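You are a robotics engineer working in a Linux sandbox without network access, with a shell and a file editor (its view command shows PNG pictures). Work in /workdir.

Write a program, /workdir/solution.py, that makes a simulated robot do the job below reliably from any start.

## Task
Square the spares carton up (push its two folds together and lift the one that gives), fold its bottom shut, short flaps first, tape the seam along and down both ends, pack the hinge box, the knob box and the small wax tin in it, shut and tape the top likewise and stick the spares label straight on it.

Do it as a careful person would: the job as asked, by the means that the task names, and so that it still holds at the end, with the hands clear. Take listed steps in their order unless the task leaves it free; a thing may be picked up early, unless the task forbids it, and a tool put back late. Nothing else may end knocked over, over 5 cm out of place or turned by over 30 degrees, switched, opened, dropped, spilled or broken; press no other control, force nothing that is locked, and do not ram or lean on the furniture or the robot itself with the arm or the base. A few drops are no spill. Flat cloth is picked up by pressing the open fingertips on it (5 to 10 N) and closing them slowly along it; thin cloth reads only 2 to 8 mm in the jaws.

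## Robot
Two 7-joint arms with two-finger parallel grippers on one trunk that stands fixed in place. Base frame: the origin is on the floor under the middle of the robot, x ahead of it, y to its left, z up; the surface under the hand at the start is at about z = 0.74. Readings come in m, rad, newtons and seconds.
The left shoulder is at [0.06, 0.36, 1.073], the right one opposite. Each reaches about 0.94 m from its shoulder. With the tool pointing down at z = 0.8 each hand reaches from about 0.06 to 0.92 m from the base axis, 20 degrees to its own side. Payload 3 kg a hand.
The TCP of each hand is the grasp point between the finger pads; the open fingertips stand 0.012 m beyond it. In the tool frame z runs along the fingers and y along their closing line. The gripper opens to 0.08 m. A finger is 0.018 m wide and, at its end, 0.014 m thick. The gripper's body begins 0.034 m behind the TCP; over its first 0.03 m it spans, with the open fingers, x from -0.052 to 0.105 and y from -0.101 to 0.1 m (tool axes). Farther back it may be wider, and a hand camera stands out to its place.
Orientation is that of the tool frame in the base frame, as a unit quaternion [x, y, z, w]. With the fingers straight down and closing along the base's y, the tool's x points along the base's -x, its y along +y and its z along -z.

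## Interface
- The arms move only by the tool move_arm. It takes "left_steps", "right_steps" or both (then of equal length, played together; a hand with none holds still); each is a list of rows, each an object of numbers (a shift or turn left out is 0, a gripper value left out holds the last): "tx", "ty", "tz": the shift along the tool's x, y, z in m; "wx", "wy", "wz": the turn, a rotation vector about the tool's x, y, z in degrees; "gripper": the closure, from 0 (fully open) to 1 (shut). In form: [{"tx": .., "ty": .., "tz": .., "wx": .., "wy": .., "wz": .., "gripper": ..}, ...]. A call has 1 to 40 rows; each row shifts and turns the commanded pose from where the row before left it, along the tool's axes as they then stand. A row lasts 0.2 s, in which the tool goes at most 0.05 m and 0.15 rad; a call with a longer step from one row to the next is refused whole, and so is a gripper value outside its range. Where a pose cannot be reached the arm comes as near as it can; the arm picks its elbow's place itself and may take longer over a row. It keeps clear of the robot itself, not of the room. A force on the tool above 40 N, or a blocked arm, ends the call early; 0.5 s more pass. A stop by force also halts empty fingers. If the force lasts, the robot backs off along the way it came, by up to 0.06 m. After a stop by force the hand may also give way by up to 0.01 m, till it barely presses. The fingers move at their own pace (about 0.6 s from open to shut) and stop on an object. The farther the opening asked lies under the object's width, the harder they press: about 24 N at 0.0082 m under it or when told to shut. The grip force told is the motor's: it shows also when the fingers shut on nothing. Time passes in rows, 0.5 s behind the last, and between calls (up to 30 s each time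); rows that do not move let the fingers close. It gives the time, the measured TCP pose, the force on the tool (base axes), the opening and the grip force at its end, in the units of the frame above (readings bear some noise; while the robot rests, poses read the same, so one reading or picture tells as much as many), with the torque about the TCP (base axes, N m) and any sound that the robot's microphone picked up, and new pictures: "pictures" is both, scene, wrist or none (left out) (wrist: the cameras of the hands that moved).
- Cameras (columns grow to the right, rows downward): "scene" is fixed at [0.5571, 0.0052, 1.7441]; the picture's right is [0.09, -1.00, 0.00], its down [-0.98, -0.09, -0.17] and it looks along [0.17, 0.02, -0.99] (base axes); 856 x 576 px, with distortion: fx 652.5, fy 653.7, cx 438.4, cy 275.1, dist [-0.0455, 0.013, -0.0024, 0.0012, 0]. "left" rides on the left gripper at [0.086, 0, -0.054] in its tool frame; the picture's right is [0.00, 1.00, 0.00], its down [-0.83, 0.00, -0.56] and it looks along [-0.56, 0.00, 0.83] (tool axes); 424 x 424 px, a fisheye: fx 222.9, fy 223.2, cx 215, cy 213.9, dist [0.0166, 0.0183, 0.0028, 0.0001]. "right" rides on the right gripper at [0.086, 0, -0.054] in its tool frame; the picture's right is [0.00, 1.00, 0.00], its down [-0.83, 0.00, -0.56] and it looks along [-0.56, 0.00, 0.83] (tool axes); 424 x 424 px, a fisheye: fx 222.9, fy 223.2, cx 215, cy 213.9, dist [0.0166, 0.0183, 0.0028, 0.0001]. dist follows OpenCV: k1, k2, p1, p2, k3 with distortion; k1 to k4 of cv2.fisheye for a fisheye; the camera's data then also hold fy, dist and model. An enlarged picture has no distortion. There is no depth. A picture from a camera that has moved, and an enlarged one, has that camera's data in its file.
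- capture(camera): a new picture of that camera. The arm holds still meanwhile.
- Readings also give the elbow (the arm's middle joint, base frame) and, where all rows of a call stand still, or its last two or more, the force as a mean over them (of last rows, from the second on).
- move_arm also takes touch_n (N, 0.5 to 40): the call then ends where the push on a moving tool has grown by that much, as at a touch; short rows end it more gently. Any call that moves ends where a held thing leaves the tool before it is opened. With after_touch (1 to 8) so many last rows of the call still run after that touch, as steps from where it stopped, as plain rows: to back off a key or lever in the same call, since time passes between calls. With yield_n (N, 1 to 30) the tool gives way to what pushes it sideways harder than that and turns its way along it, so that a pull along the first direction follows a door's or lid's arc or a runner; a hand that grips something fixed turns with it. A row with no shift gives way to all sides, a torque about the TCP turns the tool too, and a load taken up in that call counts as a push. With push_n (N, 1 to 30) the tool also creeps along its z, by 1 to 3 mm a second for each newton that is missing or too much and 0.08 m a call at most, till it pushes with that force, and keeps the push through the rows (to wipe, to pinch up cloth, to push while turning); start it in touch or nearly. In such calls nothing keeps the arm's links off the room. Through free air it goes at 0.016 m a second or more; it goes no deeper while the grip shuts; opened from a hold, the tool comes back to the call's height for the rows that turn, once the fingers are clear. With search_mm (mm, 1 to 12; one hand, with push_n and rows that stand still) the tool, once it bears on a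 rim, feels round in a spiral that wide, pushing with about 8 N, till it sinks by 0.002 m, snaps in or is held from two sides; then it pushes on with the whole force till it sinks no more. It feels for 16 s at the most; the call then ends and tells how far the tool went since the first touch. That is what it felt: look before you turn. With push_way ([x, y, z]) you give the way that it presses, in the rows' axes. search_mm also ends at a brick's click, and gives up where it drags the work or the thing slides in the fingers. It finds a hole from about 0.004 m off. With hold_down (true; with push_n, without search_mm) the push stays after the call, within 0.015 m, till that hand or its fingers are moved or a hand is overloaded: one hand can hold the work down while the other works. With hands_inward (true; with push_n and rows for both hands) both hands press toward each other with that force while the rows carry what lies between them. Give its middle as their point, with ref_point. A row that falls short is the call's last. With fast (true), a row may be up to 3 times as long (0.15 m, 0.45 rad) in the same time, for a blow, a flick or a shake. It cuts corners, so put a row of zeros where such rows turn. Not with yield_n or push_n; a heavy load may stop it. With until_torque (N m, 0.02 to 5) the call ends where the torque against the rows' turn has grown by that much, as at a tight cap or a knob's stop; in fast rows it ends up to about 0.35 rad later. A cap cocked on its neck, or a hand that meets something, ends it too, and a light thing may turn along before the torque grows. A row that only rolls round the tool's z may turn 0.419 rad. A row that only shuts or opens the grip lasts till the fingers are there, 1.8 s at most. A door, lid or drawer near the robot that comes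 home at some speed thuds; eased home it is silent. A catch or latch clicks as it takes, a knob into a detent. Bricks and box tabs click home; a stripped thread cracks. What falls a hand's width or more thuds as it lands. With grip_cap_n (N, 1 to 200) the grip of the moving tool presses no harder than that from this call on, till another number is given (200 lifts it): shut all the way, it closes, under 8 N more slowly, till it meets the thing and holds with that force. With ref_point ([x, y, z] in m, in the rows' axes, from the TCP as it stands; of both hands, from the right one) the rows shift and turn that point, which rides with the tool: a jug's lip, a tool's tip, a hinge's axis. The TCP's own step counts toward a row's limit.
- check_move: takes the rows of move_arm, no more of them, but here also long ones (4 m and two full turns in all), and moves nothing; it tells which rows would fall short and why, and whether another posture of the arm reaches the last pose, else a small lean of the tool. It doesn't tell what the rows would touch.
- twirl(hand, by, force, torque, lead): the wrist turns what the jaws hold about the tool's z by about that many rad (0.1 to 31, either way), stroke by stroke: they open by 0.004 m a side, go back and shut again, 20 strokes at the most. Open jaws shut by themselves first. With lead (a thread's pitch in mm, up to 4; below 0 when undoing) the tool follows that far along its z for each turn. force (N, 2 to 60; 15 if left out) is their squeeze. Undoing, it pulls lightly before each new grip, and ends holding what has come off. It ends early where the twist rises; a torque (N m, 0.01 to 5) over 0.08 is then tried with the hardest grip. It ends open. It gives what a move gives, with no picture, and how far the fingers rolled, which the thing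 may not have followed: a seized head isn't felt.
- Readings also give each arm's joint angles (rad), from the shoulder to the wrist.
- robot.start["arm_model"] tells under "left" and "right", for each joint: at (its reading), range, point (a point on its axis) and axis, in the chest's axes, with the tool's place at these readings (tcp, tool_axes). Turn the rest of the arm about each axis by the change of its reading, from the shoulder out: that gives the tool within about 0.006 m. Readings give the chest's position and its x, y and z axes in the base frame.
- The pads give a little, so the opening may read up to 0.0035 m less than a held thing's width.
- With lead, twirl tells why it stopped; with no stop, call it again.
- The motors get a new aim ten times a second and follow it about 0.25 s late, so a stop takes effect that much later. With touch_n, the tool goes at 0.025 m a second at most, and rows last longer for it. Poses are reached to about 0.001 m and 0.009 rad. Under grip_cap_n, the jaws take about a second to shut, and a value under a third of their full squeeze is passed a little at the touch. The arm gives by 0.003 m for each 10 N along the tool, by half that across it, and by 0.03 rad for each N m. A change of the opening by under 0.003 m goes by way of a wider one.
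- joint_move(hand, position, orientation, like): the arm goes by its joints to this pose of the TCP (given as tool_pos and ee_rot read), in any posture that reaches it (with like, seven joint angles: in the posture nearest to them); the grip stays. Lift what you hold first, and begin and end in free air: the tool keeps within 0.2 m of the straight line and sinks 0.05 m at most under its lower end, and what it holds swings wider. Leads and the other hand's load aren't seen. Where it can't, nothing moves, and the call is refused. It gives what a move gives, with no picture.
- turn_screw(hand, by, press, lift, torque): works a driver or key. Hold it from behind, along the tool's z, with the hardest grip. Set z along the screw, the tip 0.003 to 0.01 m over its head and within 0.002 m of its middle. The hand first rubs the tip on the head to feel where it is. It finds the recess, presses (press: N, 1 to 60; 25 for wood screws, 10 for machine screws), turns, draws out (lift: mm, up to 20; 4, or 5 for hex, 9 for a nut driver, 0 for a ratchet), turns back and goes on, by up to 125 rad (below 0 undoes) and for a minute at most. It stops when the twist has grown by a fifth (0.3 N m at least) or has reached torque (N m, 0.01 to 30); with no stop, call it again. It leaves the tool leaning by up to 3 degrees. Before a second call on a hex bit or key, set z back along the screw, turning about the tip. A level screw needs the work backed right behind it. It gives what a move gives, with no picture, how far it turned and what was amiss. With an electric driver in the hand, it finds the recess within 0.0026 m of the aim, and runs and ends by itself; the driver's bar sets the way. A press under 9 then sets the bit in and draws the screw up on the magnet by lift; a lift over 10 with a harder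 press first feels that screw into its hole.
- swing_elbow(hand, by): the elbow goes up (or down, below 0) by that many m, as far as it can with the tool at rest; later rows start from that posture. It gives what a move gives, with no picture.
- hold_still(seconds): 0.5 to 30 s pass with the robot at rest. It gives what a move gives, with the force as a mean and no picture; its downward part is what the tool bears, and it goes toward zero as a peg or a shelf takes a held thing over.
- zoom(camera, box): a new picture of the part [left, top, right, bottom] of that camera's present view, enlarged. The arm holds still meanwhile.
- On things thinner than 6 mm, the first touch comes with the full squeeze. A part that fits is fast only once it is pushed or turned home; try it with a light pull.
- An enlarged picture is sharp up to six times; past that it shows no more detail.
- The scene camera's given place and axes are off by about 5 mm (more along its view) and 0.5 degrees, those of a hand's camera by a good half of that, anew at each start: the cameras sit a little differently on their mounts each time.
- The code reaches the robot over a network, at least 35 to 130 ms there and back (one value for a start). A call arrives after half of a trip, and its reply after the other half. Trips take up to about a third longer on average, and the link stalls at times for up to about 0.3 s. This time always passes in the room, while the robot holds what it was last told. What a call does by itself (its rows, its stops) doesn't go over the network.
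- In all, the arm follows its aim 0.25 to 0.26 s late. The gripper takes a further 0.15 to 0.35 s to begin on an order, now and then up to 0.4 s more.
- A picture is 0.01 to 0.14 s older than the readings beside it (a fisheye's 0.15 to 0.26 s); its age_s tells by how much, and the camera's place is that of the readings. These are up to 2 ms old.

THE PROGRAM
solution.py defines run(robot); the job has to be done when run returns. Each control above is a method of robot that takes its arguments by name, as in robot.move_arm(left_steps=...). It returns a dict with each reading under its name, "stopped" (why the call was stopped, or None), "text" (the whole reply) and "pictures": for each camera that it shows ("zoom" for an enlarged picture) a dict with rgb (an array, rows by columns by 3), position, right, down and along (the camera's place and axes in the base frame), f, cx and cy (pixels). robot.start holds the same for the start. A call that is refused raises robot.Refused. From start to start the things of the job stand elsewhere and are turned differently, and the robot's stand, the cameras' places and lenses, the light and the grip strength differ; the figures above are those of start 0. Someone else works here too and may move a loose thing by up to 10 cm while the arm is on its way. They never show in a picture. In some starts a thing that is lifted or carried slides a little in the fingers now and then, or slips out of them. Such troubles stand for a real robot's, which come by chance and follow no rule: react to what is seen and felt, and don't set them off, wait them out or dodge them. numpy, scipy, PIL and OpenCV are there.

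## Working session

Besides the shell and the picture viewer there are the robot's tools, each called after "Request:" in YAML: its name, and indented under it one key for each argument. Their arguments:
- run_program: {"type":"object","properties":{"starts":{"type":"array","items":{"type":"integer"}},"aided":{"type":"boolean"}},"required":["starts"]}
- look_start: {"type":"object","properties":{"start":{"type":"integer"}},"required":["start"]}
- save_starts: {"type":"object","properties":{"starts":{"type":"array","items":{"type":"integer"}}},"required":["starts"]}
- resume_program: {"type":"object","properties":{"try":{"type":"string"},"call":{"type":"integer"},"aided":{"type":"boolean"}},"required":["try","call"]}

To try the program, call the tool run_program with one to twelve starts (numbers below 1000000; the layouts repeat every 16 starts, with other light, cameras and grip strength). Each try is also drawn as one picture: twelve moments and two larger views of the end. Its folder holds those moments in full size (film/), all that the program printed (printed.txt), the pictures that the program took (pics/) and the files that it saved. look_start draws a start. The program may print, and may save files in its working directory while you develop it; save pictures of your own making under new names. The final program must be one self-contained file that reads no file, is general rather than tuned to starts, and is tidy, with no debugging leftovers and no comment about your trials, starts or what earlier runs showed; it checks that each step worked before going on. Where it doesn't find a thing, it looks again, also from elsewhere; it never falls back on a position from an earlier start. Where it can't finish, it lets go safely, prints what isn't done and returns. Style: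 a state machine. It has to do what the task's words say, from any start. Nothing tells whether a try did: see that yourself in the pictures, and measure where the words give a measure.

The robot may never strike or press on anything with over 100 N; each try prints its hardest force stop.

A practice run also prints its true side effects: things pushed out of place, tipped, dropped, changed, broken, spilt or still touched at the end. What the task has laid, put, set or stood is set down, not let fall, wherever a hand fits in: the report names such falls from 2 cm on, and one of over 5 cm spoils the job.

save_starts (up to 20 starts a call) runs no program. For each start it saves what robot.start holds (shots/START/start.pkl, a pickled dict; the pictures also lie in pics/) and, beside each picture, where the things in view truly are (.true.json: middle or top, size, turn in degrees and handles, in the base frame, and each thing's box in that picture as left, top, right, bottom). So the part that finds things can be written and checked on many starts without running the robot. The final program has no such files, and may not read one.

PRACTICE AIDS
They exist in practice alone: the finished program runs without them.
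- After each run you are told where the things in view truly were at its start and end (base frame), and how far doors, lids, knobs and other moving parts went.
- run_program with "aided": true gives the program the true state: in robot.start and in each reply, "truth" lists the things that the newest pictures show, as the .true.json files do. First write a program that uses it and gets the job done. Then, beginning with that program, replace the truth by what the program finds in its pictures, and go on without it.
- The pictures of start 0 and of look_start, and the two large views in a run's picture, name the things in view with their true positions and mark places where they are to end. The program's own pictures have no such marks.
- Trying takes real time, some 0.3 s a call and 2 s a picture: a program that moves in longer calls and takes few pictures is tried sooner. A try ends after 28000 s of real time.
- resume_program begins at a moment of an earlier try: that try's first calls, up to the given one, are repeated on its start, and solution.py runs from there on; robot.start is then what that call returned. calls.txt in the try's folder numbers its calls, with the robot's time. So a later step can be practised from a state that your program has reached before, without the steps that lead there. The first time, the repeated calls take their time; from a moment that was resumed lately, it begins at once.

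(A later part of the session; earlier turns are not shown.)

```bash
cd /workdir; ls; ls dev; wc -l src/*.py
```

```text
dev
pics
runs
shots
solution.py
src
start0
tab.py
b.py
c1.py
chk.py
col.py
dry.py
e1.py
e10.py
e11.py
e12.py
e13.py
e14.py
e2.py
e3.py
e4.py
e5.py
e6.py
e7.py
e8.py
e9.py
el.py
fe.py
fw.py
g1.py
harness.py
hs.py
jt.py
k1.py
k2.py
k3.py
k4.py
k5.py
k6.py
k9.py
kin.py
lay.py
lb.py
lg.py
lh.py
lib.py
m1.py
mk.sh
mo.py
mont.py
mt.py
pk.py
pl.py
pp.sh
rect.py
sl.py
src_ctx10
src_ctx11a
src_ctx13a
src_ctx7
src_ctx8
src_ctx9
st1.py
st2.py
st3.py
st4.py
st5.py
st6.py
st7.py
sv.py
tp.py
tv.py
v1.py
v10.py
v11.py
v12.py
v13.py
v14.py
v15.py
v2.py
v3.py
v4.py
v5.py
v6.py
v7.py
v8.py
v9.py
x1.py
x2.py
x3.py
x4.py
x5.py
x6.py
x7.py
x8.py
x9.py
  270 src/p1.py
  319 src/p2.py
 1016 src/p3.py
 1605 total
```

```bash
cd /workdir; cat src/p3.py | sed -n 1,420p
```

```text
# ------------------------------------------------------------------------------- hand poses for the work

STATION_X = 0.64
TRAVEL_Z = 1.07
GUN_WEIGHT = 4.1
GUN_ROLLER = np.array([0.141, -0.05, 0.029])
ROLLER_RADIUS = 0.012
TAPE_END = 0.047
HANDLE = 0.022
GUN_GRASP = pose([-0.036, -0.016, 0.029], down(0))
GUN_HANDLE = block((-0.136, -0.036), (-0.027, -0.005), (0.012, 0.04))


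def aloft(hand_pose, height=TRAVEL_Z):
    """The same pose, raised to a height from which the hand can travel."""
    return raised(hand_pose, max(height - hand_pose[2, 3], 0))


def on_folds(flat, middle, left_rise, right_rise, squeeze, left_lean, right_lean):
    """Both hands, with their fingers' edges on the folds of a carton whose two lower walls rise in a V."""
    crease = np.array([0, middle, 0.004])
    left = crease + 2 * HALF_LENGTH * np.array([0, cos(left_rise), sin(left_rise)])
    right = crease + 2 * HALF_WIDTH * np.array([0, -cos(right_rise), sin(right_rise)])
    inward = squeeze * unit(right - left)
    return on_fold(flat, 1, left + inward, left_lean), on_fold(flat, -1, right - inward, right_lean)


def on_fold(flat, side, point, lean):
    """One hand, leaning outward, with its fingers' edge at a point of a fold."""
    return flat @ touching(point, rot(X, -side * lean) @ down(90 * side), across=FINGER_HALF_WIDTH)


def on_short_flap(carton, side, shear, fold, radius, off=0.0):
    """The open hand, leaning outward, with its inner finger on the outside of a short flap."""
    along = -np.array([cos(shear), sin(shear), 0])
    out = side * np.cross(along, Z)
    point = (-side * HALF_LENGTH * X + carton.short_hinge * Z + 0.01 * side * along
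             + radius * (cos(fold) * Z - sin(fold) * out) + (BOARD + off) * (cos(fold) * out + sin(fold) * Z))
    rotation = axes(-cos(35) * Z - sin(35) * out, along)
    inner_finger = -np.sign(rotation[:, 1] @ out) * (OPEN / 2 + FINGER_THICKNESS)
    return carton.frame @ touching(point, rotation, along=inner_finger)


def on_long_flap(carton, side, fold, radius, lean, off=0.0, inside=False):
    """The half open hand, leaning outward, with both fingers on one face of a long flap."""
    out = side * Y
    normal = (-1 if inside else 1) * (cos(fold) * out + sin(fold) * Z)
    point = (HALF_WIDTH * out + carton.long_hinge * Z + radius * (cos(fold) * Z - sin(fold) * out)
             + (off if inside else off + BOARD) * normal)
    rotation = axes(-cos(lean) * Z - sin(lean) * out, out)
    return carton.frame @ touching(point, rotation, across=-FINGER_HALF_WIDTH * np.sign(rotation[:, 0] @ normal))


def on_front_edge(carton, fold, radius):
    """The fingers' ends on the front flap's free edge: pushed there, the carton does not slide away."""
    point = np.array([0, -HALF_WIDTH, carton.long_hinge]) + rot(X, -fold) @ [0, -0.002, radius]
    return carton.frame @ touching(point, axes(sin(32) * Y - cos(32) * Z, -Y))


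def on_front_corner(carton, fold, width):
    """One finger on the front flap; as the flap shuts, the other comes to lie against the wall under it."""
    hinge = np.array([0, -HALF_WIDTH - BOARD / 2, carton.long_hinge])
    point = hinge + rot(X, -fold) @ [0, -BOARD / 2, width * cos(42) - BOARD]
    return carton.frame @ touching(point, rot(X, 42) @ down(0), along=width / 2)


def sagged(droop, slid, aside=0.0, swung=0.0):
    """The grasp of a gun that has drooped about the fingers' closing line and slid along the fingers."""
    return GUN_GRASP @ np.linalg.inv(pose([0, aside, slid], rot(Y, droop) @ rot(Z, swung)))


def with_gun(carton, grasp, x, height, slope, y):
    """The hand that holds the gun's roller at a point over the seam, the gun sloping down away from the robot."""
    forward, up = cos(slope) * X - sin(slope) * Z, sin(slope) * X + cos(slope) * Z
    rotation = np.column_stack([forward, up, np.cross(forward, up)])
    return carton.frame @ pose([x, y, carton.top + height] - rotation @ GUN_ROLLER, rotation) @ grasp


def on_long_walls(carton, height, roll, slope, gap):
    """Both open hands, pointing at each other, with their fingers' ends on the two long walls."""
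    reach = HALF_WIDTH + BOARD + gap + FINGER_HALF_WIDTH * abs(sin(slope))
    height += FINGER_HALF_WIDTH * (1 - cos(slope))
    return tuple(carton.frame @ touching([0, side * reach, height],
                                         rot(Y, roll) @ rot(X, side * slope) @ axes(-side * Y, Z)) for side in (1, -1))


def in_carton(carton, x, height, roll):
    """The hand, which only just fits, inside the carton; a roll swings its fingers toward the near end."""
    return carton.frame @ pose([x - 0.068 * sin(roll), -0.025, height], rot(Y, roll) @ down(-90))


def pinching(frame, x, height, pitch, width=0.0):
    """The hand that slopes down along a frame's x, with the inner edge of its lower fingertip at a point."""
    rotation = axes(cos(pitch) * X - sin(pitch) * Z, -Y)
    return frame @ touching([x, 0, height], rotation, along=-np.sign(rotation[2, 1]) * width / 2)


# -------------------------------------------------------------------------------------------- the job

class Job:
    """The state machine. Each state does one step, checks it and returns the state that follows.

    Opening:  survey, clear_space, place_flat, square_up, stand_up
    Shutting: fold_short_flaps, turn_lengthwise, spread_back_flap, fold_front_flap, fold_back_flap, hold_shut
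    Taping:   fetch_gun, tape_far_end, tape_seam, tape_near_end, check_tape
    Packing:  turn_over, spread_back_flap, pack, make_room, turn_crosswise, then shutting and taping again
    Label:    fetch_label, stick_label, press_label
    Setbacks: take_stock, return_gun, find_unpacked
    """

    MOST_TRIES = 5
    MOST_VISITS = 25

    def __init__(self, robot):
        self.arms = Arms(robot)
        self.visits, self.setbacks = Counter(), Counter()
        self.mounts = {hand: np.zeros(6) for hand in SIDE}
        self.places = {}
        self.held = {}
        self.carton = None
        self.prospect = None
        self.gun_grasp = GUN_GRASP
        self.gun_home = None
        self.station_y = None
        self.unpacked = list(ITEMS)
        self.undone = ["square the carton up", "fold the bottom shut", "tape the bottom", "pack the carton",
                       "fold the top shut", "tape the top", "stick the label on"]

    def run(self):
        state = self.survey
        while state:
            state = self.step(state)
        print(f"Not done: {', '.join(self.undone)}." if self.undone else "The carton is packed, shut and labelled.")

    def step(self, state):
        """Runs a state and returns the next one. A setback leads to take_stock, unless it keeps coming back."""
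        stage = state.__name__, len(self.undone)
        self.visits[stage] += 1
        try:
            return state() if self.visits[stage] <= self.MOST_VISITS else None
        except (Setback, self.arms.robot.Refused) as setback:
            print(f"{state.__name__}: {setback}")
            self.setbacks[stage] += 1
            self.let_go()
            return self.take_stock if self.setbacks[stage] < self.MOST_TRIES else None

    def tick_off(self, step):
        if step in self.undone:
            self.undone.remove(step)

    def is_done(self, step):
        return step not in self.undone

    @property
    def face(self):
        """Which face of the carton is uppermost."""
        return "top" if self.carton.posture == "upright" else "bottom"

    def let_go(self):
        """Takes both hands up out of the work and sets down what they hold; a hand that steadies the carton is last."""
        for hand in ("right", "left"):
            try:
                thing, _ = self.held.get(hand, (None, None))
                if thing and self.arms.width(hand) < 0.015:
                    self.note_loss(hand, thing)
                elif thing is GUN:
                    self.put_gun_back()
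                elif not thing and 0.001 < self.arms.width(hand) < 0.01:
                    self.arms.grip(hand, 0.03)
                self.arms.move(**{hand: aloft(self.arms.at(hand))}, step=0.02)
                if hand in self.held:
                    self.set_down(hand, self.places[thing])
            except (Setback, self.arms.robot.Refused) as setback:
                print(f"while letting go: {setback}")

    def note_loss(self, hand, thing):
        """A gun that has slipped out has to go back to its place; an item that fell into the carton stays there."""
        self.forget(hand)
        if thing is GUN and self.gun_home is None:
            self.gun_home = self.places[GUN]
        if thing in self.unpacked and self.carton and self.carton.is_under(self.arms.at(hand)[:3, 3]):
            self.unpacked.remove(thing)

    def both(self, pairs, **options):
        """Moves the two hands together through (left, right) pairs of poses."""
        left, right = zip(*pairs)
        return self.arms.move(left, right, **options)

    # Looking.

    def views(self, width=None, **ways):
        """Takes hands to places and a picture from each."""
        self.arms.move(**ways, width=width)
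        self.arms.rest(*ways, pictures="wrist")
        pictures = self.arms.reply["pictures"]
        return [View(hand, pictures[hand], self.mounts[hand], self.arms.width(hand)) for hand in ways]

    def table_views(self):
        """Ever new views of the whole table."""
        for x, y, yaw in ((0.72, 0.26, 0), (0.78, 0.42, 25), (0.78, 0.13, 0)):
            yield self.views(**{hand: [aloft(self.arms.at(hand)), gaze([x, y * side, TABLE], yaw * side, 12, 0.47)]
                                for hand, side in SIDE.items()})

    def locate(self, thing, views):
        """Looks for a thing in some views, first where it was, and notes its place. Returns whether it was seen."""
        place, score = thing.fit(views, self.places[thing]) if thing in self.places else (None, 0)
        if score < 0.65:
            place, score = best([thing.search(views), (place, score)])
        if thing in ITEMS and not self.carton and FLAT in self.places and FLAT.gap(self.places[FLAT], place) == 0:
            place, score = thing.fit(views, [*place[:3], TABLE + FLAT.size[2]])
        if score > 0.45:
            self.places[thing] = place
        return score > 0.45

    def find(self, things):
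        """Searches the table for things, from more places if need be. Returns the first views."""
        first = None
        for views in self.table_views():
            first = first or views
            things = [thing for thing in things if not self.locate(thing, views)]
            if not things:
                return first
        raise Setback(f"the {things[0].name} is not to be seen")

    def close_in(self, hand, thing, look_from, width):
        """Looks at a thing from close by till it is seen to lie where the hand is aimed."""
        for _ in range(4):
            expected = self.places[thing]
            spot = look_from(expected)
            way = [aloft(spot, min(self.arms.at(hand)[2, 3], TRAVEL_Z)), spot]
            if not self.locate(thing, self.views(**{hand: way}, width=width)):
                break
            if np.linalg.norm(self.places[thing][:2] - expected[:2]) < 0.012:
                return self.places[thing]
        raise Setback(f"the {thing.name} is not where it was")

    def inspect(self):
        """Looks at the opened carton with both cameras and sees whether it is as in prospect or still as it was."""
        guesses = [guess for guess in (self.prospect, self.carton) if guess]
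        middle = [guesses[0].x, guesses[0].y, TABLE + 0.7 * guesses[0].long_hinge]
        for swing in (60, 35):
            views = self.views(**{hand: [aloft(self.arms.at(hand)), gaze(middle, -swing * side, 27, 0.42)]
                                  for hand, side in SIDE.items()})
            for hand in SIDE:
                self.arms.lift_elbow(hand)
            carton, score = best(guess.fit(views) for guess in guesses)
            for guess, x, y in product(guesses, (0, -0.06, 0.06), (0, -0.06, 0.06)):
                if score < 0.65:
                    carton, score = best([(carton, score), replace(guess, x=guess.x + x, y=guess.y + y).fit(views)])
            moved = (replace(guess, x=carton.x, y=carton.y, yaw=carton.yaw) for guess in guesses)
            carton, score = best([(carton, score), *(guess.fit(views) for guess in moved)])
            # Shut and bottom up, it has the outline of an open one that is upright: the tape tells them apart.
            if carton.posture == "inverted" and self.is_done("tape the bottom") and carton.taped(views) < 0.5:
                carton, score = Carton("upright", carton.x, carton.y, carton.yaw).fit(views)
            if score > 0.5:
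                self.carton, self.prospect = carton, None
                return views
        raise Setback("the carton is not as it should be")

    def look_inside(self):
        """Looks down into the open carton. Returns how far along the seam each item that is seen there lies."""
        frame, seen = self.carton.frame, {}
        views = self.views(left=in_carton(self.carton, 0, 0.21, 0))
        for item in ITEMS:
            place, score = best(item.fit(views, [*spot[:2], self.carton.yaw + 90, spot[2]])
                                for spot in carry(frame, block(np.linspace(-0.084, 0.084, 13), [-0.025], [2 * BOARD])))
            if score > 0.6 and self.carton.is_under([*place[:2], 0]):
                seen[item] = carry(np.linalg.inv(frame), [*place[:2], 0])[0]
        self.unpacked = [item for item in self.unpacked if item not in seen]
        return seen

    # Handling loose things.

    def grasp_for(self, hand, item, place, most_lean=35):
        """The most upright grasp of an item that the arm reaches, or None."""
        centre = carry(standing(*place), [0, 0, item.size[2] - 0.004])
        away = heading(centre - self.arms.shoulder(hand))
        yaws = away + np.arange(0, 360, 30) if item is TIN else place[2] + np.array([0, 180])
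        others = [other for other in self.unpacked if other is not item]
        for lean in range(0, most_lean + 1, 5):
            options = []
            for yaw in yaws:
                pitch, roll = lean * np.clip(2 * cos(away - yaw), -1, 1), min(lean, 12) * sin(away - yaw)
                grasp = pose(centre + 0.0001 * lean * Z, rot(Z, yaw) @ rot(Y, -pitch) @ rot(X, roll) @ down(0))
                if pitch <= 20 and self.arms.reaches(hand, grasp, 0.005):
                    fingers = carry(grasp, [[0, -0.045, 0], [0, 0.045, 0]])
                    room = min([0.025] + [other.gap(self.places[other], fingers).min() for other in others])
                    options.append((room - 0.00002 * abs(wrap(yaw - away + 60 * SIDE[hand])), grasp))
            if options:
                return max(options, key=lambda option: option[0])[1]
        return None

    def pick_up(self, hand, thing, grasp_at, width):
        """Grasps a thing that is `width` wide and lifts it a little; `grasp_at` gives the grasp for its place."""
        def grasp_or_stop(place):
            if (grasp := grasp_at(place)) is None:
                raise Setback(f"the {thing.name} is out of reach")
            return grasp

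        place = self.close_in(hand, thing, lambda place: backed(grasp_or_stop(place), 0.12), OPEN)
        grasp = grasp_or_stop(place)
        self.arms.move(**{hand: backed(grasp, 0.035)}, step=0.025, width=width + 0.022)
        if self.arms.move(**{hand: grasp}, step=0.01, touch_n=8):
            raise Setback(f"the fingers came down on something by the {thing.name}")
        if abs(self.arms.grip(hand, 0) - width) > 0.005:
            self.arms.grip(hand, OPEN)
            raise Setback(f"the fingers missed the {thing.name}")
        self.held[hand] = thing, np.linalg.inv(standing(*place)) @ self.arms.at(hand)
        self.arms.load[hand] = GUN_WEIGHT if thing is GUN else 1.3
        self.arms.move(**{hand: raised(grasp, 0.06)}, step=0.012)
        if self.arms.width(hand) < width - 0.006:
            raise Setback(f"the {thing.name} slipped out")

    def forget(self, hand):
        self.held.pop(hand, None)
        self.arms.load[hand] = 0.0

    def release(self, hand):
        """Opens the fingers just enough to leave what they hold."""
        self.forget(hand)
        self.arms.grip(hand, self.arms.width(hand) + 0.016)

    def set_down(self, hand, place):
        """Lowers what the hand holds till it stands at a place, and leaves it there."""
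        thing, grasp = self.held[hand]
        target = standing(*place) @ grasp
        self.arms.move(**{hand: [aloft(target, self.arms.at(hand)[2, 3]), raised(target, 0.025)]}, step=0.03, turn=0.1)
        self.arms.feel(hand, raised(target, -0.006), 1.5 + self.arms.load[hand] * 0.6)
        self.release(hand)
        self.places[thing] = place
        self.arms.move(**{hand: backed(self.arms.at(hand), 0.09)}, step=0.025)

    def room_at(self, item, place):
        """How far an item at a place, with fingers at its sides, would be from the other things."""
        rim = np.concatenate([item.rim(place), item.rim(place, -item.size[0], 0.04)])
        others = [(other, self.places[other]) for other in (*self.unpacked, FLAT) if other is not item]
        return min(other.gap(where, rim).min() for other, where in others)

    def is_parked(self, item, place):
        """Whether an item is out of the way of the work and can be picked from straight above."""
        return (item.rim(place)[:, 1].min() > self.station_y + 0.24
                and FLAT.gap(self.places[FLAT], item.rim(place)).min() > 0.025
                and self.grasp_for("left", item, place, 5) is not None)

    def parking_place(self, item):
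        """The roomiest place to the left of the work for the item that the left hand holds."""
        now, shoulder = self.places[item], self.arms.shoulder("left")
        options = []
        for x, y, turn in product(np.arange(0.57, 0.83, 0.025), np.arange(0.28, 0.46, 0.025), (0, 40, -40)):
            y += self.station_y
            swing = heading([x, y] - shoulder[:2]) - heading(now[:2] - shoulder[:2])
            place = np.array([x, y, now[2] + swing + turn, TABLE])
            xs, ys, _ = item.rim(place).T
            if xs.min() > 0.53 and self.station_y + 0.25 < ys.min() and ys.max() < self.station_y + 0.49:
                cost = 0.02 * np.linalg.norm(place[:2] - now[:2]) + 0.00005 * abs(turn)
                options.append((cost - min(self.room_at(item, place), 0.045), place))
        for _, place in sorted(options, key=lambda option: option[0]):
            if (self.arms.reaches("left", standing(*place) @ self.held["left"][1], 0.01) and self.is_parked(item, place)
                    and self.grasp_for("left", item, place + [0.01, 0, 0, 0], 0) is not None):
                return place
        raise Setback(f"there is no room for the {item.name}")

    def pull_nearer(self, item):
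        """Slides an item that is too far off to be grasped toward the robot, with the fingertips on its lid."""
        hand = min(SIDE, key=lambda hand: np.linalg.norm(self.places[item][:2] - self.arms.shoulder(hand)[:2]))

        def contact(place):
            away = heading(place[:2] - self.arms.shoulder(hand)[:2])
            for forward, lean in product((0.006, -0.002, -0.01, -0.016), (30, 45)):
                spot = standing(*place[:2], away, place[3]) @ touching(
                    [forward, 0, item.size[2]], rot(Y, -lean) @ down(180), across=-FINGER_HALF_WIDTH)
                if self.arms.reaches(hand, spot):
                    return spot
            raise Setback(f"the {item.name} is out of reach")

        def merit(shift):
            graspable = self.grasp_for(hand, item, place + 0.8 * shift, 30) is not None
            return graspable, min(self.room_at(item, place + shift), 0.01) - 0.05 * np.linalg.norm(shift)

        place = self.close_in(hand, item, lambda place: backed(contact(place), 0.12), OPEN)
        back = heading(self.arms.shoulder(hand)[:2] - place[:2])
        shift = max((length * np.array([cos(back + swerve), sin(back + swerve), 0, 0])
                     for length in (0.03, 0.045, 0.06, 0.08) for swerve in (0, 30, -30, 55, -55)), key=merit)
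        spot = contact(place)
        self.arms.move(**{hand: raised(spot, 0.015)}, step=0.025, width=0)
        self.arms.move(**{hand: spot}, step=0.008)
        self.arms.push(hand, -Z, 7)
        self.arms.move(**{hand: shifted(self.arms.aim[hand], [*shift[:2], 0])}, step=0.008)
        self.arms.move(**{hand: backed(raised(self.arms.aim[hand], 0.02), 0.06)}, step=0.02)
        self.places[item] = place + shift
        if not self.locate(item, self.views(**{hand: backed(spot, 0.13)}, width=OPEN)):
            raise Setback(f"the {item.name} is not where it was")
        if np.linalg.norm((self.places[item] - place)[:2]) < 0.006:
            raise Setback(f"the {item.name} will not slide")

    # The states.

    def survey(self):
        """Finds everything, learns from the flat carton how the cameras sit and chooses where to work."""
        views = self.find([FLAT, GUN, LABEL, *ITEMS])
        x, y = self.places[FLAT][:2]
        for reach, yaw, tilt in ((0.17, 70, -8), (0, -60, 27)):
            views += self.views(**{hand: gaze([x, y + reach * side, TABLE + 0.04], yaw * side, tilt, 0.42)
                                   for hand, side in SIDE.items()})
        numbers, score = fit(views, FLAT.colour, FLAT.model, [*self.places[FLAT], *np.zeros(12)],
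                             [0.02, 0.02, 5, 0.0001] + ([0.002] * 3 + [0.004] * 3) * 2, (6, 4, 3, 3), aligning=True)
        if score < 0.55:
            raise Setback("the views of the flat carton do not agree")
        self.places[FLAT] = numbers[:4]
        for hand, mount in zip(SIDE, numbers[4:].reshape(2, 6)):
            self.mounts[hand][:] = mount
        roller = carry(standing(*self.places[GUN]), [[0.141, -0.05, 0], [0.037, 0.008, 0]])[:, 1] + [0.013, 0.054]
        feeder = carry(standing(*self.places[LABEL]), block((-0.06, 0.06), (-0.03, 0.085), [0]))[:, 1]
        self.station_y = max(roller.max() + 0.27, feeder.max() + 0.24, -0.05)
        return self.clear_space

    def clear_space(self):
        """Brings the things to be packed to the left of the work and within easy reach, the nearest first."""
        waiting = [item for item in ITEMS if not self.is_parked(item, self.places[item])]
        if not waiting:
```

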